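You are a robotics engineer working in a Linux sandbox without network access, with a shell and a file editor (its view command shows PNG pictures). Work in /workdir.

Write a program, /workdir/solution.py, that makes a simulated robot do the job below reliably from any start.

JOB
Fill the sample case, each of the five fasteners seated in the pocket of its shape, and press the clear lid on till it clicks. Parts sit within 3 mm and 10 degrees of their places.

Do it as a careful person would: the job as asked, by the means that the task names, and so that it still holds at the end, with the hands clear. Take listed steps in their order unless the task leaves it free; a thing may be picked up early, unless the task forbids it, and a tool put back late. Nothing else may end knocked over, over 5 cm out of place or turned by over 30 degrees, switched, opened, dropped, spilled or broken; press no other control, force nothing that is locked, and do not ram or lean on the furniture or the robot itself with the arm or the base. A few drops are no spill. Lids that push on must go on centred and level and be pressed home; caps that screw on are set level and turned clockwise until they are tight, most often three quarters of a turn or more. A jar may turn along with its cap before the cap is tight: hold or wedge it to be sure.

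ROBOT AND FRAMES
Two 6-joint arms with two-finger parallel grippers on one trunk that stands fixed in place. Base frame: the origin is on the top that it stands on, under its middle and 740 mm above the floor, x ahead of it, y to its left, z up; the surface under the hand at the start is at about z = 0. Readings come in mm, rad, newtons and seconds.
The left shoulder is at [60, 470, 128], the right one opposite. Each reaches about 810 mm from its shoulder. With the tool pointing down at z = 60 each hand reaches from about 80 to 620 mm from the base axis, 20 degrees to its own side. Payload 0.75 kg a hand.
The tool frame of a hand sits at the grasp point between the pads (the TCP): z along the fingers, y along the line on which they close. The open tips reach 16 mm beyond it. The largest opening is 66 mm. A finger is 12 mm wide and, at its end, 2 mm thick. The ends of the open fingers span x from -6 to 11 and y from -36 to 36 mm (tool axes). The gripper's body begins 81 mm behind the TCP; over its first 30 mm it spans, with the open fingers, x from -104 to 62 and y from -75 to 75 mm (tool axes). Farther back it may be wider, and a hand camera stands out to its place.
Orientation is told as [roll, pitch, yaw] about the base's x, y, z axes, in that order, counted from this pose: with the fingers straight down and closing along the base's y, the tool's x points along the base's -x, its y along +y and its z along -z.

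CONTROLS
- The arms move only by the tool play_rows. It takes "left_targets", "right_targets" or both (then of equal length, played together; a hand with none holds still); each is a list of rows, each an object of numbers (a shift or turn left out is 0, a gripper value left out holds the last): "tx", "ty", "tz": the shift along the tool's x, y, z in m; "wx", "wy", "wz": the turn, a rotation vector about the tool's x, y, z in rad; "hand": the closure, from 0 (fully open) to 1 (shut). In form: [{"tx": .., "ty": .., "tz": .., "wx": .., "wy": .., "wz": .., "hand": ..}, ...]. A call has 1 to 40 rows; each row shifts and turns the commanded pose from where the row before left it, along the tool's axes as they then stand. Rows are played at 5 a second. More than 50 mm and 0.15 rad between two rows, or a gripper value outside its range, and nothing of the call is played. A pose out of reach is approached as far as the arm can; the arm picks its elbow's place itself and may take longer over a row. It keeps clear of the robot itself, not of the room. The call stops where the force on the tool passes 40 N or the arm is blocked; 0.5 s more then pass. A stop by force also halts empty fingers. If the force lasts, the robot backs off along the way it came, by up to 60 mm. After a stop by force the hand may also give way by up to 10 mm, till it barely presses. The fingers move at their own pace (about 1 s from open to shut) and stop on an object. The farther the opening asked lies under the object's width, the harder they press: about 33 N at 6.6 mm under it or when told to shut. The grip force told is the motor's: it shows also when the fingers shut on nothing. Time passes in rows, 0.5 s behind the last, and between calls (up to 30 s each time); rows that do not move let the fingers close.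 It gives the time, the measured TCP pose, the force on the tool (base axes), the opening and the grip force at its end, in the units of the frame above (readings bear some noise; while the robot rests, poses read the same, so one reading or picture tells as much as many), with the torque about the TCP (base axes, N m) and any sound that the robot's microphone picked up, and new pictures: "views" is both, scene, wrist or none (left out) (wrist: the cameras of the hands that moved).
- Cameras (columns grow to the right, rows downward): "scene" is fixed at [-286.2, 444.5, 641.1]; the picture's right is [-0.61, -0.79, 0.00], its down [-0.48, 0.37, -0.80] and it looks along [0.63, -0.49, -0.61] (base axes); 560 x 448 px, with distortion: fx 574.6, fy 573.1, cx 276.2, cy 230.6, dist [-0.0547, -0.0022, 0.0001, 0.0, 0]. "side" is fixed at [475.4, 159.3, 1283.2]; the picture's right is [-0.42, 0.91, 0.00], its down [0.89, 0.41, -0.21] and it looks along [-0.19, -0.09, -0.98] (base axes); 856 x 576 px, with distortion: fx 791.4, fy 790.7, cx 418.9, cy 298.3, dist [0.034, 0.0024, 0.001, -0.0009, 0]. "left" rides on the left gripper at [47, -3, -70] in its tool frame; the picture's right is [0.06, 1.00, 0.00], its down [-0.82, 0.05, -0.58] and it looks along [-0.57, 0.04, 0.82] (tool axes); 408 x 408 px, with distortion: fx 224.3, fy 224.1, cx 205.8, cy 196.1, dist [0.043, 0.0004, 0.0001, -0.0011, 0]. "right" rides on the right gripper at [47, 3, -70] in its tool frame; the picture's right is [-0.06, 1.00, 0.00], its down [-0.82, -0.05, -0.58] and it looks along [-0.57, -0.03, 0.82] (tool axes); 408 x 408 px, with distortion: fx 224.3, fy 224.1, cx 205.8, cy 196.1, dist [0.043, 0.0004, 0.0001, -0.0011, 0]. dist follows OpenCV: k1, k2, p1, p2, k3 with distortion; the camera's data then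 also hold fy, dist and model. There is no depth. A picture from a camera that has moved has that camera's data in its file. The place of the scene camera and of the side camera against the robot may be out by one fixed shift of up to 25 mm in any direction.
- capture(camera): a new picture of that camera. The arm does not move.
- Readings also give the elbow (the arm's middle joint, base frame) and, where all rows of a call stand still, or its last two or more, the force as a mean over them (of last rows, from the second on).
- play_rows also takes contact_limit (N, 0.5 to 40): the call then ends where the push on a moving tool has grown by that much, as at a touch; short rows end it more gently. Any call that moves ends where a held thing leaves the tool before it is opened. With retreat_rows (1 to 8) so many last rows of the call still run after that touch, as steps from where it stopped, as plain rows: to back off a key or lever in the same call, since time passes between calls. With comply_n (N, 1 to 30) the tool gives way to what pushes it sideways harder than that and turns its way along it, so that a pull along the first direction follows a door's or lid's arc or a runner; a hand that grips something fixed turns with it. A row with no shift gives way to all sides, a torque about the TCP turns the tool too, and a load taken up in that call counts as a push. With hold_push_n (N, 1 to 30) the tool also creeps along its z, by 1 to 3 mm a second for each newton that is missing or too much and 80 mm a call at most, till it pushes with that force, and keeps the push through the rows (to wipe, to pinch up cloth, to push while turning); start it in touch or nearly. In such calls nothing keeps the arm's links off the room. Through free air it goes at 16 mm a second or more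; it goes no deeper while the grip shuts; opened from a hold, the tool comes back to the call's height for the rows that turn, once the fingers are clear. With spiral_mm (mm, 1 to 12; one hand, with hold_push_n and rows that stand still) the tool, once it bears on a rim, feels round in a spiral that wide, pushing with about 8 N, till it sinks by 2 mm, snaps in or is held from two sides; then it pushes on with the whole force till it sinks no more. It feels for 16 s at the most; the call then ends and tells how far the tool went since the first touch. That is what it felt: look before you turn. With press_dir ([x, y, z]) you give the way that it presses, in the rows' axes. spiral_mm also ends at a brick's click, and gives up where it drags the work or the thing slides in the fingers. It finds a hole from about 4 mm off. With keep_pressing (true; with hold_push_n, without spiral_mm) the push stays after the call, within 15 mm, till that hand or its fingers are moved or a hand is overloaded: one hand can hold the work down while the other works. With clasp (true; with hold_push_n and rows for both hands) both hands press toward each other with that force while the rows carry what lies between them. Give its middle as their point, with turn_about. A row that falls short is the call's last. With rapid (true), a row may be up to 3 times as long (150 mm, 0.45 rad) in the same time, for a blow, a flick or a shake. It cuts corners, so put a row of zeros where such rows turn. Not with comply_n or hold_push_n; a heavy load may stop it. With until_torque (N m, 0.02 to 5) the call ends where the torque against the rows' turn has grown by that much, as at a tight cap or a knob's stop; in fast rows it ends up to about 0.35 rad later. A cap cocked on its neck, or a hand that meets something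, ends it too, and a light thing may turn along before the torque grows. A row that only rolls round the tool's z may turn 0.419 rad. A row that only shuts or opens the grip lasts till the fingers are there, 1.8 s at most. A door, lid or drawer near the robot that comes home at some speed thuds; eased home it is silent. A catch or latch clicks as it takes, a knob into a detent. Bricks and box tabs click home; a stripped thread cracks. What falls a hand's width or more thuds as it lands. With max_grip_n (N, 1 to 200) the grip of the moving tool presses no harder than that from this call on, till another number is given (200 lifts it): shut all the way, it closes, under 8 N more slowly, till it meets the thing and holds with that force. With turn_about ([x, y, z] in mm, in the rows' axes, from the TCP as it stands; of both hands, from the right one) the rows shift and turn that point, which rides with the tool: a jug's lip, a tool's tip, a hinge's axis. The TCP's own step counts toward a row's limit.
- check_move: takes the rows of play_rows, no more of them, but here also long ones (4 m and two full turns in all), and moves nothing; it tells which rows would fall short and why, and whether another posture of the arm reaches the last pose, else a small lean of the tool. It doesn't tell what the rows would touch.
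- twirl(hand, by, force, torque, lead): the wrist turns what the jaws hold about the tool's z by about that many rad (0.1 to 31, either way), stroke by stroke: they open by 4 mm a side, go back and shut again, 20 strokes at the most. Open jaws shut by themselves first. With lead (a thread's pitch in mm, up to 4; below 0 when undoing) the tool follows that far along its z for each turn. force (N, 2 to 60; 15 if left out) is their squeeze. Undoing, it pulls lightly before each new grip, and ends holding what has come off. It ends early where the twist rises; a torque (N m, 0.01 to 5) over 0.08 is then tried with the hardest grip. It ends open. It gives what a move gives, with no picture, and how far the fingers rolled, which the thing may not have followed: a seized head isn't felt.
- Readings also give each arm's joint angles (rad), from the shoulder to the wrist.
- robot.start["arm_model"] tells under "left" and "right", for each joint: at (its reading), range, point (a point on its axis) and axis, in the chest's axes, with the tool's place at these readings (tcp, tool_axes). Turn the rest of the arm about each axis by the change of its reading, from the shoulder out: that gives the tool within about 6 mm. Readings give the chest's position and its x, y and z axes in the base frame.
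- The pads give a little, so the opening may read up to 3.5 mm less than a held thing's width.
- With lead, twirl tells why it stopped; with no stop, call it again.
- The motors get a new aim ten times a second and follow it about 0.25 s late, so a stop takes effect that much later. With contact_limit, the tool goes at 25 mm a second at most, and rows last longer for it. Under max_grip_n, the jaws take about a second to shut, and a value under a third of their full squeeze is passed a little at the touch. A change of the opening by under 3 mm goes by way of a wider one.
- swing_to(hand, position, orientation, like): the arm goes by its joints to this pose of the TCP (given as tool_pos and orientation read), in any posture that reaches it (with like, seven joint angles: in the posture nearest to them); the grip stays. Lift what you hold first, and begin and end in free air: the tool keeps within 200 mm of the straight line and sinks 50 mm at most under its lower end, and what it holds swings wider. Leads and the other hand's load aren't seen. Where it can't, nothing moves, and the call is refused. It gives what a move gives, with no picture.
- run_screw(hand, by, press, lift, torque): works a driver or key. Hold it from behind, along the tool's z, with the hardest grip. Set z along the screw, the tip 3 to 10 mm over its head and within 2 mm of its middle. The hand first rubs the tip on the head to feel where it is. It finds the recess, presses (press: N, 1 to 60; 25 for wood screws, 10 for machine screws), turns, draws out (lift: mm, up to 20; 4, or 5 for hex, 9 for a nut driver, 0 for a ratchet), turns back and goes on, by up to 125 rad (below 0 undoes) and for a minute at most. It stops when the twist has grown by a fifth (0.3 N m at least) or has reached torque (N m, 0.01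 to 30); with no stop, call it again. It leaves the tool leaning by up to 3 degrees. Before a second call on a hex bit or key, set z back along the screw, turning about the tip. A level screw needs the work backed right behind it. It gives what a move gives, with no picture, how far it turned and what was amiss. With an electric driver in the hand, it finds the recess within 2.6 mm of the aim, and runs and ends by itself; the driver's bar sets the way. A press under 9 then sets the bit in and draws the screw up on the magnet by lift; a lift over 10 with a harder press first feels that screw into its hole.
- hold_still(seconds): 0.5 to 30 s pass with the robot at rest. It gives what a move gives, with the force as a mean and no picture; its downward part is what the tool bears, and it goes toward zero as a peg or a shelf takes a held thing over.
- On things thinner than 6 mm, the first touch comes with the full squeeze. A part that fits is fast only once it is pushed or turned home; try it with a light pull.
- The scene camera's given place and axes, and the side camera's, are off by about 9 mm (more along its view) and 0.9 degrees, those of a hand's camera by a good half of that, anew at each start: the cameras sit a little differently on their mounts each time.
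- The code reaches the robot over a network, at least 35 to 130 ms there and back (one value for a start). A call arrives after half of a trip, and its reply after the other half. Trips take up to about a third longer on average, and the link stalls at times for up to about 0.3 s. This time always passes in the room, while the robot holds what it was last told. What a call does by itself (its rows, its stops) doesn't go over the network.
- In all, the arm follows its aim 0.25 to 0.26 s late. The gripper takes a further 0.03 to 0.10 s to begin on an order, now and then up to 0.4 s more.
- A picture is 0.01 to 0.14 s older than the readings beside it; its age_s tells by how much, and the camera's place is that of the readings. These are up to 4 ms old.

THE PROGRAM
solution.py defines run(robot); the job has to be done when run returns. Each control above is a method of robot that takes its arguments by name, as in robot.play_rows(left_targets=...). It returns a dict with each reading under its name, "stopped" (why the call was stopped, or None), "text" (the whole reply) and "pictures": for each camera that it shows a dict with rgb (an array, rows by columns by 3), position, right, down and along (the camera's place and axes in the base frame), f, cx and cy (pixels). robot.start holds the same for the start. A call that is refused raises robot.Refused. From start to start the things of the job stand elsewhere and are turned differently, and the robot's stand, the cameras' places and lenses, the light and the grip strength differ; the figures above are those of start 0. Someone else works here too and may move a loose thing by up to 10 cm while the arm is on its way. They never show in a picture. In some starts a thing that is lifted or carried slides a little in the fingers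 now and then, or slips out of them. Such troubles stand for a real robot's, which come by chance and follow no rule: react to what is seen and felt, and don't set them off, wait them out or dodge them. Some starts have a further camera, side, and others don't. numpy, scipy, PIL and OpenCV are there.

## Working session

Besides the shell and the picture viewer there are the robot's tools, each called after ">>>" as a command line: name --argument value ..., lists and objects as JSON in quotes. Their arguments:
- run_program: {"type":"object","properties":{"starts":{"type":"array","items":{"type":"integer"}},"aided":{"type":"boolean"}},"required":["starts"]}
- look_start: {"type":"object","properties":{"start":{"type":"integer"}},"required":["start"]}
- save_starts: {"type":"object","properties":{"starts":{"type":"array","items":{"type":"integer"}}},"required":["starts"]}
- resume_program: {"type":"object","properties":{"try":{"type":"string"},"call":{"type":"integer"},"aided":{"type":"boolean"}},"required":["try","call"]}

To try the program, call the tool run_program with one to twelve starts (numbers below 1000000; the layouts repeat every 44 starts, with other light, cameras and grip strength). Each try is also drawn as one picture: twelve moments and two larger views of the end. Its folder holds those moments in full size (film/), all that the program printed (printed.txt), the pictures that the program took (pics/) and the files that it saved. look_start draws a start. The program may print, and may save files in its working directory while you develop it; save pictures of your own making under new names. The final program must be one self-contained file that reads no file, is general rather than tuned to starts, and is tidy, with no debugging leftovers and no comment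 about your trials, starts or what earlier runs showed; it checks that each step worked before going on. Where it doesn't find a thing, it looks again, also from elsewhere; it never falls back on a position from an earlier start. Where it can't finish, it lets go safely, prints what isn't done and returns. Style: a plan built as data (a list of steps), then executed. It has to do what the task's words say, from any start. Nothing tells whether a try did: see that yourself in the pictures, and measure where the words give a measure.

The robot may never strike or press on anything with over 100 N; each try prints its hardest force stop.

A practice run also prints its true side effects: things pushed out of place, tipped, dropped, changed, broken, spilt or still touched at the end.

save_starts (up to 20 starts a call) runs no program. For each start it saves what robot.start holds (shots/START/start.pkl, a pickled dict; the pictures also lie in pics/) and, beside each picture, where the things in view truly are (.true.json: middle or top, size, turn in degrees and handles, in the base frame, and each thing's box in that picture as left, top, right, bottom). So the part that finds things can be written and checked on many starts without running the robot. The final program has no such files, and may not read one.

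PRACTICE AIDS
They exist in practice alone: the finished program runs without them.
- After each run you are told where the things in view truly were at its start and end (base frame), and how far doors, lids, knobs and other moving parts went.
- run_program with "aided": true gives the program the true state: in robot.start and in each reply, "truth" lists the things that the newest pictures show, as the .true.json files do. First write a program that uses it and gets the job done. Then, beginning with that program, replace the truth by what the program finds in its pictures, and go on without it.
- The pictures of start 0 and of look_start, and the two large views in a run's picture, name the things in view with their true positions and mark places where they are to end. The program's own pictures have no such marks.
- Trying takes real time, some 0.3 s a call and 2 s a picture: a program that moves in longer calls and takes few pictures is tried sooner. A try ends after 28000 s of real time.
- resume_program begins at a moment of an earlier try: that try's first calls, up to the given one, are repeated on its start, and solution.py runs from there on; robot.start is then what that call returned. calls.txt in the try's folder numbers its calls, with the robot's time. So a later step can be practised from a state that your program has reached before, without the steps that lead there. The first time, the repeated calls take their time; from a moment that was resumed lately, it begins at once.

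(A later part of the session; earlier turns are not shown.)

```bash
cd /workdir; cat src/a_geom.py src/b_shot.py src/e_parts.py
```

```text
from collections import Counter, namedtuple
from contextlib import suppress

import numpy as np
import cv2
from scipy import linalg, ndimage
from scipy.spatial.transform import Rotation

DEG = np.pi / 180
DOWN = np.diag([-1.0, 1.0, -1.0])
HANDS = ("left", "right")


# ---------------------------------------------------------------- poses (4 x 4 matrices, mm and rad)

def pose(rot=None, pos=None):
    out = np.eye(4)
    if rot is not None:
        out[:3, :3] = rot
    if pos is not None:
        out[:3, 3] = pos
    return out


def shift(x=0.0, y=0.0, z=0.0):
    return pose(None, (x, y, z))


def rotation(vector):
    return cv2.Rodrigues(np.asarray(vector, float))[0]


def turn(x=0.0, y=0.0, z=0.0):
    return pose(rotation((x, y, z)))


def flat(x, y, yaw=0.0, z=0.0):
    return pose(rotation((0, 0, yaw)), (x, y, z))


def inv(T):
    return pose(T[:3, :3].T, -T[:3, :3].T @ T[:3, 3])


def from_vector(v):
    """Pose from three shifts and a rotation vector."""
    return pose(rotation(v[3:]), v[:3])


def to_vector(T):
    return np.r_[T[:3, 3], Rotation.from_matrix(T[:3, :3]).as_rotvec()]


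def apply(T, points):
    return np.asarray(points, float) @ T[:3, :3].T + T[:3, 3]


def adjoint(T):
    """Carries a small motion (shift, turn) from the frame T into its parent frame."""
    x, y, z = T[:3, 3]
    out = np.zeros((6, 6))
    out[:3, :3] = out[3:, 3:] = T[:3, :3]
    out[:3, 3:] = np.array([[0, -z, y], [z, 0, -x], [-y, x, 0]]) @ T[:3, :3]
    return out


def spread(shifts, turns, frame=None):
    """Covariance of a small motion, from standard deviations (mm, degrees) along the axes of a frame."""
    cov = np.diag(np.r_[np.broadcast_to(shifts, 3), np.broadcast_to(turns, 3) * DEG] ** 2)
    return cov if frame is None else adjoint(frame) @ cov @ adjoint(frame).T


def yaw_of(T):
    return np.arctan2(T[1, 0] - T[0, 1], T[0, 0] + T[1, 1])


def tilt_of(T):
    return np.arccos(np.clip(T[2, 2], -1, 1))


def stands(T):
    """Whether a thing at this pose stands upright on the table."""
    return T[2, 3] < 3 and tilt_of(T) < 3 * DEG


def lowest(T, points):
    return apply(T, points)[:, 2].min()


def twist_between(A, B):
    return np.linalg.norm(to_vector(inv(A) @ B)[3:])


def wrap(angle, period=2 * np.pi):
    return (angle + period / 2) % period - period / 2


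def unit(v):
    return v / np.maximum(np.linalg.norm(v, axis=-1, keepdims=True), 1e-9)


def at_height(xy, z):
    xy = np.asarray(xy, float)
    return np.concatenate([xy, np.broadcast_to(z, xy.shape[:-1])[..., None]], -1)


def box_points(*spans):
    return np.stack(np.meshgrid(*(np.linspace(a, b, 2 + int((b - a) / 32)) for a, b in spans)), -1).reshape(-1, 3)


# ---------------------------------------------------------------- convex outlines (anticlockwise)

def oblong(a, b, cut):
    return np.array([(a, cut - b), (a, b - cut), (a - cut, b), (cut - a, b),
                     (-a, b - cut), (-a, cut - b), (cut - a, -b), (a - cut, -b)], float)


def disc(r, n=24):
    t = np.arange(n) * 2 * np.pi / n
    return r * np.c_[np.cos(t), np.sin(t)]


def stadium(a, b):
    t = np.linspace(-np.pi / 2, np.pi / 2, 9)
    half = np.c_[a - b + b * np.cos(t), b * np.sin(t)]
    return np.r_[half, -half]


def wedge(a, wide, narrow, cut, nick):
    slope = (wide - narrow) / (2 * a)
    half = np.array([(a, narrow - nick), (a - nick, narrow + nick * slope), (cut - a, wide - cut * slope), (-a, wide - cut)])
    return np.r_[half, half[::-1] * (1, -1)]


def footprint(points):
    return cv2.convexHull(np.rint(2 * points[:, :2]).astype(np.int32))[:, 0] / 2


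def outside(outline, xy):
    """About how far points lie outside a convex outline; below zero inside it."""
    along = unit(np.roll(outline, -1, 0) - outline)
    normal = np.c_[along[:, 1], -along[:, 0]]
    return (np.asarray(xy)[..., :2] @ normal.T - (outline * normal).sum(1)).max(-1)


def along_outline(outline, spacing, shortest=0.0):
    """Points round an outline, and its direction at each."""
    points, directions = [], []
    for a, b in zip(outline, np.roll(outline, -1, 0)):
        length = np.linalg.norm(b - a)
        if length > shortest:
            n = max(1, int(length / spacing))
            points.append(a + (b - a) * ((np.arange(n) + 0.5) / n)[:, None])
            directions.append(np.tile((b - a) / length, (n, 1)))
    return np.concatenate(points), np.concatenate(directions)


# ---------------------------------------------------------------- pictures

class Shot:
    """One picture with its lens, the pose of its camera and the pixels that the fingers hide."""

    def __init__(self, picture):
        self.rgb = np.asarray(picture["rgb"], np.float32)
        self.grey = self.rgb.mean(2)
        self.size = np.array(self.grey.shape[::-1])
        self.focal = np.array([picture["f"], picture.get("fy", picture["f"])], float)
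        self.centre = np.array([picture["cx"], picture["cy"]], float)
        self.dist = np.array(picture.get("dist", np.zeros(5)), float)
        axes = np.array([picture["right"], picture["down"], picture["along"]], float).T
        self.pose = pose(Rotation.from_matrix(axes).as_matrix(), picture["position"])
        self.hidden = np.zeros(self.grey.shape, bool)

    def project(self, points):
        """Pixels of points in the camera's frame."""
        xy = np.clip(points[..., :2] / np.maximum(points[..., 2:], 1e-3), -2.0, 2.0)
        x, y = xy[..., 0], xy[..., 1]
        k1, k2, p1, p2, k3 = self.dist
        r2 = np.minimum(x * x + y * y, 2.5)
        gain = 1 + r2 * (k1 + r2 * (k2 + r2 * k3))
        bent = np.stack([x * gain + 2 * p1 * x * y + p2 * (r2 + 2 * x * x),
                         y * gain + p1 * (r2 + 2 * y * y) + 2 * p2 * x * y], -1)
        return bent * self.focal + self.centre

    def rays(self, pixels):
        """Directions in the camera's frame, with a depth of one."""
        bent = (np.asarray(pixels, float).reshape(-1, 1, 2) - self.centre) / self.focal
        return at_height(cv2.undistortPoints(bent, np.eye(3), self.dist)[:, 0], 1.0)

    def on_plane(self, pixels, z):
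        """Where the rays of pixels meet the level z of the base frame."""
        rays = self.rays(pixels) @ self.pose[:3, :3].T
        eye = self.pose[:3, 3]
        return eye + rays * ((z - eye[2]) / np.minimum(rays[:, 2:], -0.05))

    def shows(self, pixels, margin=1.0):
        inside = ((pixels >= margin) & (pixels <= self.size - 1 - margin)).all(-1)
        index = np.clip(np.rint(pixels), 0, self.size - 1).astype(int)
        return inside & ~self.hidden[index[..., 1], index[..., 0]]

    def hide(self, points):
        """Marks what lies behind a convex thing, given by points in the camera's frame."""
        mask = np.zeros(self.grey.shape, np.uint8)
        cv2.fillConvexPoly(mask, cv2.convexHull(np.rint(self.project(points)).astype(np.int32)), 1)
        self.hidden = self.hidden | (cv2.dilate(mask, np.ones((5, 5))) > 0)

    def top_view(self, image, frame, half, step):
        """The image redrawn on the plane z = 0 of a frame (rows along its y), and where that is known."""
        x, y = np.meshgrid(*(np.arange(-h, h + step / 2, step) for h in half))
        pixels = self.project(apply(inv(self.pose) @ frame, at_height(np.stack([x, y], -1), 0.0)))
        return sample(image, pixels), self.shows(pixels)


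def sample(image, pixels):
    if pixels.size == 0:
        return np.zeros(pixels.shape[:-1] + image.shape[2:], np.float32)
    rows = pixels.astype(np.float32).reshape(len(pixels), -1, 2)
    values = cv2.remap(image, rows[..., 0], rows[..., 1], cv2.INTER_LINEAR, borderMode=cv2.BORDER_REPLICATE)
    return values.reshape(pixels.shape[:-1] + image.shape[2:])


def profiles(image, pixels, normals, steps, span=1):
    """The image across an edge at each pixel, smoothed along the edge by so many pixels each way."""
    across = pixels[:, None] + steps[None, :, None] * normals[:, None]
    side = (normals[:, ::-1] * (1, -1))[:, None]
    return np.mean([sample(image, across + k * side) for k in range(-span, span + 1)], axis=0)


def peaks(score, steps, reach):
    """Place and height of each row's peak; of two peaks the one nearer the middle is favoured."""
    top = np.zeros(score.shape, bool)
    top[:, 1:-1] = (score[:, 1:-1] >= score[:, :-2]) & (score[:, 1:-1] > score[:, 2:])
    top &= np.abs(steps) <= reach
    best = np.where(top, score * (1 - 0.5 * (steps / reach) ** 2), -np.inf).argmax(1).clip(1, len(steps) - 2)
    rows = np.arange(len(score))
    a, b, c = score[rows, best - 1], score[rows, best], score[rows, best + 1]
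    nudge = 0.5 * (a - c) / np.minimum(a - 2 * b + c, -1e-6)
    return steps[best] + np.clip(nudge, -1, 1) * (steps[1] - steps[0]), np.where(top[rows, best], b, 0.0)


def find_steps(image, pixels, normals, reach, least, span=1):
    """Offsets along the normals at which the image rises most, and whether it rises enough."""
    steps = np.arange(-reach - 2, reach + 2.01, 0.25)
    slope = 4 * ndimage.gaussian_filter1d(profiles(image, pixels, normals, steps, span), 2.5, axis=1, order=1)
    offset, height = peaks(slope, steps, reach)
    return offset, height > least


def image_normals(shot, T, points, directions, outward):
    """Pixels of edge points, and the edges' normals in the picture, on the side of the outward vectors."""
    pixels = shot.project(apply(T, points))
    along = unit(shot.project(apply(T, points + 0.1 * directions)) - pixels)
    normals = along[:, ::-1] * (1, -1)
    side = ((shot.project(apply(T, points + 0.1 * outward)) - pixels) * normals).sum(1)
    return pixels, normals * np.where(side < 0, -1, 1)[:, None]


class Fit:
    """A fitted pose, with its covariance (in its own frame) and how many edge points bear it out."""

    def __init__(self, T, cov, good, sought):
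        self.T, self.cov, self.good = T, cov, good
        self.share = good / max(sought, 1)


def fit_pose(views, guess, cov, reaches, start=None, noise=1.0):
    """Fits a model's pose in the camera's frame to edges, against a guess with a covariance.

    A view is (shot, match), where match(shot, T, reach) gives model points, their edges' normals,
    the pixels found and which were found. Blur may swell the edges of each view by a part of a pixel.
    """
    T, swells = guess if start is None else start, np.zeros(len(views))
    prior = linalg.block_diag(np.linalg.inv(cov), np.eye(len(views)) / 0.4 ** 2)
    info, good, sought = prior, 0, 0
    for reach in reaches:
        found = [(shot, *match(shot, T, reach)) for shot, match in views]
        sought = sum(len(item[-1]) for item in found)
        scale = max(0.35 * reach, 0.5)
        for _ in range(3):
            rows, errors = [], []
            for own, (shot, points, normals, pixels, ok) in zip(np.eye(len(views)), found):
                points, normals = points[ok], normals[ok]
                here = shot.project(apply(T, points))
                slopes = np.stack([((shot.project(apply(T, points + 0.01 * axis)) - here) * normals).sum(1)
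                                   for axis in np.eye(3)], 1) / 0.01
                rows.append(np.c_[slopes, np.cross(points, slopes), np.tile(own, (len(points), 1))])
                errors.append(((pixels[ok] - here) * normals).sum(1) - own @ swells)
            rows, errors = np.concatenate(rows), np.concatenate(errors)
            weights = 1 / (1 + (errors / scale) ** 2) ** 2 / (noise * max(1.0, scale)) ** 2
            info = prior + rows.T @ (rows * weights[:, None])
            change = np.linalg.solve(info, rows.T @ (weights * errors) - prior @ np.r_[to_vector(inv(guess) @ T), swells])
            T, swells = T @ from_vector(change[:6]), swells + change[6:]
            good = int((np.abs(errors) < 0.8).sum())
    return Fit(T, np.linalg.inv(info)[:6, :6], good, sought)


# ---------------------------------------------------------------- the fasteners (origin: middle of the underside)

def inset(outline, by):
    along = unit(np.roll(outline, -1, 0) - outline)
    after = along[:, ::-1] * (-1, 1)
    before = np.roll(after, 1, 0)
    return outline + by * (before + after) / (1 + (before * after).sum(1, keepdims=True))


def prism(outline, low, high, under, over):
    """The corners of an outline drawn up from low to high, with a chamfer under and over it."""
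    layers = ((low, under), (low + under, 0.0), (high - over, 0.0), (high, over))
    return np.concatenate([at_height(inset(outline, by), z) for z, by in layers])


def globe(radius, middle, low, high):
    heights = middle + radius * np.sin(np.linspace(*np.arcsin((np.array([low, high]) - middle) / radius), 12))
    return np.concatenate([at_height(disc(np.sqrt(radius ** 2 - (z - middle) ** 2), 36), z) for z in heights])


class Part:
    """A fastener: its hue, its convex pieces, the angle by which it repeats, and the turns by which it may topple."""

    def __init__(self, colour, pieces, period, notch=0.0, topples=()):
        self.colour, self.pieces, self.period, self.notch = np.array(colour, float), pieces, period, notch
        self.corners = np.concatenate(pieces)
        self.size = np.ptp(self.corners, axis=0)
        self.rests = [np.eye(4)] + [shift(z=-apply(T, self.corners)[:, 2].min()) @ T for T in topples]


PARTS = {
    "buckle": Part((48, 74, 150), [prism(oblong(24.9, 15.92, 3.0), 0, 13.0, 1.3, 0.7)], np.pi, 8.5),
    "wheel": Part((68, 126, 81), [prism(wedge(16.7, 14.35, 6.3, 3.1, 1.65), 0, 14.0, 1.4, 0.1)], 2 * np.pi),
    "two-hole": Part((205, 165, 40), [prism(stadium(17.9, 9.95), 0, 14.0, 1.6, 1.0)], np.pi),
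    "cube": Part((215, 105, 45), [prism(oblong(9.48, 9.48, 1.6), 0, 16.9, 1.4, 1.0),
                                  prism(oblong(5.2, 5.2, 1.5), 16.0, 21.3, 0.0, 0.4)], np.pi / 2, topples=[turn(y=90 * DEG)]),
    "ball": Part((175, 58, 56), [globe(9.48, 9.0, 0.0, 17.3), prism(disc(4.7), 16.0, 21.5, 0.0, 0.4)], 0.0,
                 topples=[turn(y=114 * DEG), turn(y=75 * DEG)]),
}
SUNK = CASE_TOP - POCKET_FLOOR + 0.5


def balanced(shot, around):
    """The picture with the table near a pose as neutral grey of brightness one."""
    view, known = shot.top_view(shot.rgb, around, (200, 200), 10.0)
    table = view[known] if known.sum() > 40 else shot.rgb[~shot.hidden]
    table = table[table.min(1) >= np.percentile(table.min(1), 60)]
    return shot.rgb / np.maximum(np.median(table, axis=0), 1.0).astype(np.float32)


def tint(image, colour):
    """How much of a colour each pixel of a balanced picture holds; grey, light or dark, holds none."""
    return image @ unit(colour - colour.mean()).astype(np.float32)


def silhouette(part, shot, T, spacing=1.5):
    """Points on a part's outline as the camera sees it, with their pixels and the outward normals there."""
    hulls = []
    for piece in part.pieces:
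        pixels = shot.project(apply(T, piece))
        index = cv2.convexHull(pixels.astype(np.float32), returnPoints=False)[:, 0]
        hulls.append((piece[index], pixels[index]))
    found = []
    for corners, pixels in hulls:
        sides = np.roll(pixels, -1, 0) - pixels
        ends = np.r_[0, np.cumsum(np.linalg.norm(sides, axis=1))]
        places = np.arange(0, ends[-1], spacing)
        side = np.searchsorted(ends, places, "right") - 1
        share = ((places - ends[side]) / np.diff(ends)[side])[:, None]
        points = corners[side] + share * (np.roll(corners, -1, 0) - corners)[side]
        seen = shot.project(apply(T, points))
        keep = np.abs(points[:, 0]) >= part.notch * (np.abs(points[:, 1]) > 10)
        for _, other in hulls:
            if other is not pixels:
                keep &= outside(other, seen) > 1.0
        found.append((points[keep], seen[keep], (unit(sides)[side, ::-1] * (1, -1))[keep]))
    return [np.concatenate(v) for v in zip(*found)]


def part_matcher(part, image, sunk):
    """Matches a part's outline, above the depth that it is sunk by, to where its colour ends."""
    colour, pale = tint(image, part.colour), np.linalg.norm(part.colour - part.colour.mean()) / 540
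    rough = pale * np.tanh(cv2.GaussianBlur(colour, (0, 0), 0.7) / pale)

    def match(shot, T, reach):
        points, pixels, normals = silhouette(part, shot, T)
        seen = shot.shows(pixels, 2) & shot.shows(pixels + 2 * normals, 2) & (points[:, 2] >= sunk)
        points, pixels, normals = points[seen], pixels[seen], normals[seen]
        offset, ok = find_steps(-rough, pixels, normals, reach, 0.009) if reach > 4 else find_steps(-colour, pixels, normals, reach, 0.014)
        found = pixels + offset[:, None] * normals
        return points, normals, found, ok & shot.shows(found)

    return match


def filling_matcher(name, place, image):
    """Matches a seated fastener as a mark on the case."""
    own = part_matcher(PARTS[name], image, SUNK)

    def match(shot, T, reach):
        points, *rest = own(shot, T @ place, reach)
        return [values[::3] for values in (apply(place, points), *rest)]

    return match
```

```bash
cd /workdir; cat src/i_arm.py src/m_grips.py src/j_room.py
```

```text
# ---------------------------------------------------------------- moving an arm

FULL_OPENING = 66.0
BORNE = 9.0


class Trouble(Exception):
    """A step didn't come off."""


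def between(A, B, share):
    """The pose so far along the straight way from A to B."""
    step = to_vector(inv(A) @ B)
    return A @ from_vector(share * step)


class Arm:
    """One arm, its camera, and what it holds.

    Its joints stick: each follows its aim only once that has crossed a dead band.
    """

    def __init__(self, robot, hand, world):
        self.robot, self.hand, self.world, self.chain = robot, hand, world, world.chains[hand]
        self.heard_click = False
        self.read(robot.start)
        self.aim, self.taken_up = self.joints, np.zeros(6)
        self.first_shot = Shot(robot.start["pictures"][hand])
        self.mount = inv(self.first_shot.pose) @ tool_reading(robot.start, hand)
        self.mount_share = 0.0
        self.load = self.load_pose = self.hold = None
        self.load_known = False

    def read(self, reply):
        self.reply = reply
        self.opening, self.force = reply[self.hand + "_opening"], np.array(reply[self.hand + "_ft_force"])
        self.joints = self.chain.inverse(tool_reading(reply, self.hand))
        self.heard_click |= any(sound in str(reply.get("heard")) for sound in ("snap", "click"))

    @property
    def tool(self):
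        return self.world.true_tool(self.hand, self.joints)

    def radius(self, T):
        return np.linalg.norm(T[:2, 3] - self.chain.shoulder[:2])

    def solve(self, tool):
        return self.world.joints_for(self.hand, tool)

    def dead_band(self):
        """Half of each joint's dead band; the shoulder's grows with the weight that it bears."""
        return np.array([2.5, 2.0 + 0.018 * self.radius(self.chain.forward(self.joints)), 7.0, 3.5, 4.0, 3.5]) / 1000

    def line(self, start, end):
        """Joints along the straight way between two tool poses; None where it leaves the arm's reach."""
        count = 2 + int(np.linalg.norm(end[:3, 3] - start[:3, 3]) / 15)
        path = [self.solve(between(start, end, share)) for share in np.linspace(0, 1, count)]
        return None if any(q is None for q in path) else np.array(path)

    def paced(self, path, pace):
        """Aims along a path, so spaced that the tool goes at most pace mm in a row."""
        fine = np.concatenate([np.linspace(a, b, 4, endpoint=False) for a, b in zip(path, path[1:])] + [path[-1:]])
        poses = [self.chain.forward(q) for q in fine]
        steps = np.array([to_vector(inv(a) @ b) for a, b in zip(poses, poses[1:])])
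        turns = np.maximum(np.linalg.norm(steps[:, 3:], axis=1), np.abs(np.diff(fine, axis=0)).max(1))
        effort = np.r_[0, np.cumsum(np.maximum(np.linalg.norm(steps[:, :3], axis=1) / pace, turns / 0.135) + 1e-9)]
        marks = np.linspace(0, effort[-1], int(np.ceil(effort[-1])) + 1)[1:]
        return np.array([np.interp(marks, effort, column) for column in fine.T]).T

    def rows(self, aims):
        poses = [self.chain.forward(q) for q in [self.aim, *aims]]
        steps = [to_vector(inv(a) @ b) / (1000, 1000, 1000, 1, 1, 1) for a, b in zip(poses, poses[1:])]
        return [dict(zip(("tx", "ty", "tz", "wx", "wy", "wz"), step.tolist())) for step in steps]

    def send(self, aims, opening=None, **options):
        """Plays joint aims, one a row."""
        for first in range(0, len(aims), 40):
            rows = self.rows(aims[first:first + 40])
            if opening is not None:
                rows[0]["hand"] = float(np.clip(1 - opening / FULL_OPENING, 0, 1))
            try:
                self.read(self.robot.play_rows(**{self.hand + "_targets": rows}, **options))
            except self.robot.Refused as refusal:
                raise Trouble(refusal)
            band = self.dead_band()
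            for aim in aims[first:first + 40]:
                self.aim, self.taken_up = aim, np.clip(self.taken_up + aim - self.aim, -band, band)
            if self.reply["stopped"] or np.abs(self.aim - self.joints).max() > 0.15:
                self.aim, self.taken_up = self.joints, np.zeros(6)
            if self.reply["stopped"]:
                raise Trouble(self.reply["stopped"])

    def allows(self, path, opening):
        """Whether the robot finds a path in reach and clear of itself."""
        rows = self.rows(path[np.unique(np.linspace(1, len(path) - 1, 30).astype(int))])
        rows[0]["hand"] = 1 - opening / FULL_OPENING
        try:
            return "fall short" not in self.robot.check_move(**{self.hand + "_targets": rows})["text"]
        except self.robot.Refused:
            return False

    def follow(self, path, pace, opening=None):
        """Goes along a path of joints through free air."""
        band = self.dead_band()
        self.send(self.paced(np.r_[[self.aim], path[1:] - (0, 0.5 * band[1], 0, 0, 0, 0)], pace), opening)

    def move(self, goal, pace=12.0, opening=None):
        """Goes straight from where the tool is to a pose, taking up each joint's dead band first."""
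        path = self.line(self.tool, goal)
        if path is None:
            raise Trouble("the pose is out of reach")
        change = path[-1] - path[0]
        slack = np.where(np.abs(change) > 0.0008, np.sign(change) * self.dead_band() - self.taken_up, 0.0)
        self.send(self.paced(path - path[0] + self.aim + slack, pace), opening)

    def miss(self, goal, point):
        """How far a point of the hand is from where it would be at a pose, and the hand's turn about the vertical."""
        return np.r_[apply(self.tool, point) - apply(goal, point), yaw_of(self.tool @ inv(goal))]

    def slopes(self, point):
        """The shift of a point of the hand, and the hand's turn, for a turn of each joint."""
        slopes = self.chain.jacobian(self.joints + self.world.errors[self.hand][:6])
        slopes[:3] += np.cross(slopes[3:].T, self.tool[:3, :3] @ point).T
        return slopes

    def step(self, change, rows=1):
        self.send([self.aim + change * (row + 1) / rows for row in range(rows)])

    def sink(self, point, drop):
        self.step(np.linalg.solve(self.slopes(point), (0, 0, -drop, 0, 0, 0)), int(np.ceil(abs(drop) / 1.5)))

    def lower(self, goal, point):
        """Goes straight down in short steps to the height of a pose, or till something bears the hand."""
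        for _ in range(16):
            height = self.miss(goal, point)[2]
            if height < 0.6 or self.force[2] > BORNE:
                return
            self.sink(point, np.clip(0.6 * height, 0.8, 6.0))

    def trim(self, goal, point, beside, twist):
        """A step of the wrist, whose joints stick least, toward the plumb line of a pose. False if none was needed."""
        miss, slopes = self.miss(goal, point)[[0, 1, 3]], self.slopes(point)[[0, 1, 5], 3:]
        change = -np.linalg.solve(slopes, miss)
        astray = np.r_[np.abs(change[:2]) * np.linalg.norm(slopes[:2, :2], axis=0) > beside, abs(miss[2]) > twist]
        if astray.any():
            way = np.sign(change)
            slack = np.maximum(0.4 * self.dead_band()[3:] - way * self.taken_up[3:], 0)
            self.step(np.r_[0, 0, 0, np.where(astray, np.clip(0.65 * change, -0.012, 0.012) + way * slack, 0)])
        return astray.any()

    def feel_round(self, point, radius):
        """Leads a point of the hand once round a small circle, by the wrist."""
        slopes = self.slopes(point)[[0, 1, 5], 3:]
        circle = at_height(np.r_[disc(radius, 8), [(radius, 0), (0, 0)]], 0.0)
        self.send([self.aim + np.r_[0, 0, 0, np.linalg.solve(slopes, aside)] for aside in circle])

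    def ease_in(self, goal, point, twist):
        """Sinks to a pose: at first only while it is on the plumb line, and feeling for the way in where it is borne."""
        trims, radii = 0, [1.6, 2.2, 2.8]
        for _ in range(50):
            height, slack = self.miss(goal, point)[2], 1 + 0.1 * trims
            if height < 0.3 or self.force[2] > BORNE and (height < 1.0 or not radii):
                return
            if self.force[2] > BORNE:
                self.feel_round(point, radii.pop(0))
            elif height > 2.5 and self.trim(goal, point, 0.35 * slack, twist * slack):
                trims += 1
            else:
                self.sink(point, 1.2)
                trims //= 2

    def ease_off(self, point):
        """Takes the hand's weight off what it touches."""
        for _ in range(12):
            if self.force[2] < 0:
                return
            self.sink(point, -np.clip(0.4 * self.force[2], 1.5, 4.5))

    def set_fingers(self, opening):
        self.send([self.aim] * 2, opening)
        for _ in range(3):
            before = self.opening
            self.send([self.aim])
            if abs(self.opening - before) < 0.3:
                break

    def look(self):
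        self.send([self.aim], views="wrist")
        shot = Shot(self.reply["pictures"][self.hand])
        if self.mount_share < 0.8 and self.load is None:
            first = self.first_shot, self.robot.start[self.hand + "_opening"]
            fit = calibrate_mount([first, (shot, self.opening)], self.mount)
            if fit.share > self.mount_share:
                self.mount, self.mount_share = fit.T, fit.share
        shot.joints, shot.pose = self.joints, self.tool @ inv(self.mount)
        shot.hidden = finger_mask(shot, self.mount, self.opening)
        return shot


# ---------------------------------------------------------------- choosing how to take hold

# For each thing: the hand's turn against it, the width between the pads, and how much worse that hold is.
GRIPS = {
    "buckle": [(0, 31.8, 0.0), (180, 31.8, 0.0), (90, 49.8, 0.5), (270, 49.8, 0.5)],
    "cube": [(angle, 19.0, 0.0) for angle in range(0, 360, 90)],
    "two-hole": [(0, 19.9, 0.0), (180, 19.9, 0.0), (90, 35.8, 3.0), (270, 35.8, 3.0)],
    "ball": [(angle, 19.0, 0.0) for angle in range(0, 360, 30)],
    "wheel": [(90, 33.4, 0.0), (270, 33.4, 0.0)],
    "lid": [(0, 13.7, 0.0), (180, 13.7, 0.0)],
}
# The middles and widths of the case's bridges between two pockets.
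BRIDGES = [((-62.0, -3.0), 25.1), ((62.0, 0.5), 31.0)]
TIP_LEVELS = {"case": POCKET_FLOOR + 2.0, "lid": LID_TOP + 3.0, "buckle": 6.2, "wheel": 6.7, "two-hole": 6.7, "cube": 7.5, "ball": 5.7}
LEANS = np.array([0, 10, -10, 20, -20, 30, -30, 38, 45]) * DEG
HOVER = 65.0


class Hold:
    """A way for an arm to hold a thing: the tool's pose in the thing's frame."""

    def __init__(self, name, arm, angle, width, lean, cost, middle=(0.0, 0.0)):
        self.arm, self.width, self.cost = arm, width, cost
        self.opening = min(width + 17, FULL_OPENING)
        self.tips = TIP_LEVELS[name]
        height = self.tips + 4 * np.cos(lean) + 5 * abs(np.sin(lean))
        self.tool = shift(*middle, height) @ turn(z=angle * DEG) @ pose(DOWN) @ turn(y=-lean) @ shift(-PAD_X, 0, 4 - TIP_Z)


def places(name):
    """The poses in the case's frame at which a thing is home."""
    home = shift(z=PLATE_TOP) if name == "lid" else shift(*POCKETS[name][0], POCKET_FLOOR)
    return [home @ turn(z=yaw) for yaw in np.arange(0, 2 * np.pi - 0.01, PERIODS[name] or 30 * DEG)]


class Chooser:
    """Ranks the ways to bring a thing home, or to where it can be taken better."""

    def __init__(self, bench, name):
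        self.bench, self.name, self.room = bench, name, bench.room
        self.prisms = self.room.prisms([name])
        self.beside_case = self.room.prisms([name, "case"] + list(bench.seated) * (name == "lid"))
        self.onward, known = {}, {}
        for arm in bench.arms:
            for angle, width, worse in GRIPS[name]:
                for lean in LEANS:
                    hold = Hold(name, arm, angle, width, lean, worse + (lean / (20 * DEG)) ** 2 + (arm.hand == "right"))
                    kind = arm, lean, angle % (round(PERIODS[name] / DEG) or 1)
                    if kind not in known:
                        known[kind] = min((cost for cost, _ in self.homes(hold)), default=np.inf)
                    self.onward[hold] = known[kind]
        self.detour = min(hold.cost + cost for hold, cost in self.onward.items()) + 7.0

    def cost(self, hold, at):
        """What it costs to come straight down to a thing at this pose."""
        tool = at @ hold.tool
        cost = self.room.cost(hold.arm, tool, hold.opening, self.beside_case if raised(self.name, at) else self.prisms)
        return cost if cost == np.inf else max(cost, self.room.strain(hold.arm, hold.arm.solve(shift(z=HOVER + 5) @ tool)))

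    def homes(self, hold):
        """The thing's places in the case for a hold, each with its cost; better where the camera faces the case."""
        costed = []
        for place in places(self.name):
            ahead = apply(place @ hold.tool, (-45.0, 0.0, 0.0))
            blind = (self.name != "lid") * max(outside(BLOCK, ahead) + 10, 0) / 40
            costed.append((self.cost(hold, self.bench.poses["case"] @ place) + blind, place))
        return ranked(costed)

    def holds(self, at):
        """The holds on the thing where it lies, best first."""
        return ranked([(hold.cost + self.cost(hold, at) + min(onward, self.detour), hold) for hold, onward in self.onward.items()])

    def spots(self, hold):
        """Free poses on the table where a hold can leave the thing, best first for taking it home from there."""
        finishing = [other for _, other in ranked([(other.cost + cost, other) for other, cost in self.onward.items()])[:8]]
        area, costed = self.bench.area, []
        grid = np.stack(np.meshgrid(*(np.arange(a, b, 40.0) for a, b in zip(area.min(0), area.max(0)))), -1).reshape(-1, 2)
        for xy in grid[outside(area, grid) < 0]:
            for yaw in np.arange(0, 360, 30) * DEG:
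                at = flat(*xy, yaw)
                cost = self.cost(hold, at) if self.room.gap(apply(at, HULLS[self.name]), self.prisms) > 15 else np.inf
                if cost < 12:
                    costed.append((cost + min((other.cost + self.onward[other] + self.cost(other, at) for other in finishing),
                                              default=0.0) + apart(at, hold.arm.tool) / 300, at))
        return ranked(costed)


# ---------------------------------------------------------------- room for the arms

# The gripper behind its fingers: the rail, the stalk behind it, the camera and the wrist.
BODY = np.r_[box_points((-36, 30), (-75, 75), (-111, -81)), box_points((-104, -36), (-26, 26), (-140, -81)),
             box_points((30, 62), (-20, 20), (-90, -60)), box_points((-45, 45), (-45, 45), (-142, -111))]
ELBOW_ROOM = 122.0
TALL = 125.0


def finger_points(opening):
    return np.array([(x, side * (opening / 2 + y), TIP_Z - back)
                     for back in (0, 10, 22, 38, 60) for side in (-1, 1)
                     for x in (-1.1 - 0.37 * back, 8.7 + 0.2 * back) for y in (0.1 * back, 2.2 + 0.43 * back)])


class Room:
    """What stands about, as upright prisms, and how hard a pose is for an arm among them."""

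    def __init__(self, world):
        self.world = world
        self.tall = []
        self.fixed = [(disc(48, 12), 95.0), (disc(24, 12), 2000.0)]
        for chain in world.chains.values():
            self.fixed += [(disc(98, 12) + chain.shoulder[:2], 14.0), (disc(60, 12) + chain.shoulder[:2], 175.0)]

    def prisms(self, without=()):
        out = self.fixed + [(outline, TALL) for outline in self.tall]
        for name, T in self.world.poses.items():
            for points in SOLIDS[name] if name not in without else ():
                out.append((footprint(apply(T, points)), apply(T, points)[:, 2].max()))
        return out

    @staticmethod
    def gap(points, prisms):
        return min(np.maximum(outside(outline, points), points[:, 2] - top).min() for outline, top in prisms)

    def clearance(self, tool, opening, prisms, load=None):
        """The least gap between the hand, with the points of its load, and the prisms."""
        body = apply(tool, BODY)
        points = np.r_[body, apply(tool, finger_points(opening))]
        if load is not None:
            points = np.r_[points, apply(tool, load)]
        return min(self.gap(points, prisms), body[:, 2].min() - 12)

    @staticmethod
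    def strain(arm, joints, spare=0.12):
        """What a posture costs; no end of it near a joint's limit or where a wall beside the robot might be met."""
        if joints is None:
            return np.inf
        chain = arm.chain
        margins = np.minimum(joints - chain.limits[:, 0], chain.limits[:, 1] - joints)
        frames = chain.frames(joints)
        tool = frames[-1] @ chain.tool
        stretch = np.linalg.norm(apply(tool, chain.wrist_in_tool) - chain.shoulder)
        upper_arm = apply(frames[1], chain.shoulder + [(-20, -45, 300), (-20, 45, 300)])
        outward = np.abs(np.r_[upper_arm, apply(tool, BODY)][:, 1]).max() - abs(chain.shoulder[1])
        if margins.min() < spare or joints[4] < 2.5 * spare or stretch > 604 - 60 * spare or outward > ELBOW_ROOM + 6 - 50 * spare:
            return np.inf
        return (max(stretch - 510, 0) / 45) ** 2 + (max(0.4 - margins.min(), 0) / 0.3) ** 2 + (max(0.8 - joints[4], 0) / 0.4) ** 2

    def cost(self, arm, tool, opening, prisms, ample=12.0):
        strain = self.strain(arm, arm.solve(tool))
        if strain == np.inf:
            return strain
        gap = self.clearance(tool, opening, prisms)
        return np.inf if gap < 0.2 * ample else strain + (2.5 * max(1 - gap / ample, 0)) ** 2

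    def route(self, arm, goal):
        """A path of joints to a pose: up, across above what is in the way, and down. None where there is none."""
        prisms = self.prisms([arm.load])
        load = None if arm.load is None else apply(arm.load_pose, HULLS[arm.load])
        start, opening = arm.tool, max(arm.opening, FULL_OPENING * (load is None))
        lows = [lowest(T, finger_points(opening) if load is None else load) for T in (start, goal)]
        for height in (68, 100, 150, 210):
            above = [shift(z=max(height - low, 0)) @ T for low, T in zip(lows, (start, goal))]
            up, down = arm.line(start, above[0]), arm.line(above[1], goal)
            if up is None or down is None:
                continue
            for corners in self.ways_across(arm, up[-1], down[0]):
                across = self.kept_up(arm, corners, min(T[2, 3] for T in above))
                gaps = [self.clearance(arm.world.true_tool(arm.hand, q), opening, prisms, load) for q in across]
                if min(gaps) >= min(18.0, gaps[0] - 2, gaps[-1] - 2) and all(self.strain(arm, q, 0.02) < np.inf for q in across[1:]):
                    return np.r_[up, across[1:-1], down]
        return None

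    @staticmethod
    def ways_across(arm, start, end):
        """The direct way, and ways round by an easy posture."""
        yield [start, end]
        for waist in ((start[0] + end[0]) / 2, 0.7):
            yield [start, np.array([waist, 0.1, 1.55, 0.0, 1.5, (start[5] + end[5]) / 2]), end]

    @staticmethod
    def kept_up(arm, corners, height):
        """A fine path through corners, raised where the tool would sink under a height."""
        path = [corners[0]]
        for a, b in zip(corners, corners[1:]):
            for q in np.linspace(a, b, 2 + int((np.abs(b - a) / (0.06, 0.08, 0.1, 0.2, 0.2, 0.25)).max()))[1:]:
                tool = arm.world.true_tool(arm.hand, q)
                raised = arm.solve(shift(z=max(height - tool[2, 3], 0)) @ tool)
                path.append(q if raised is None or np.abs(raised - q).max() > 1 else raised)
```

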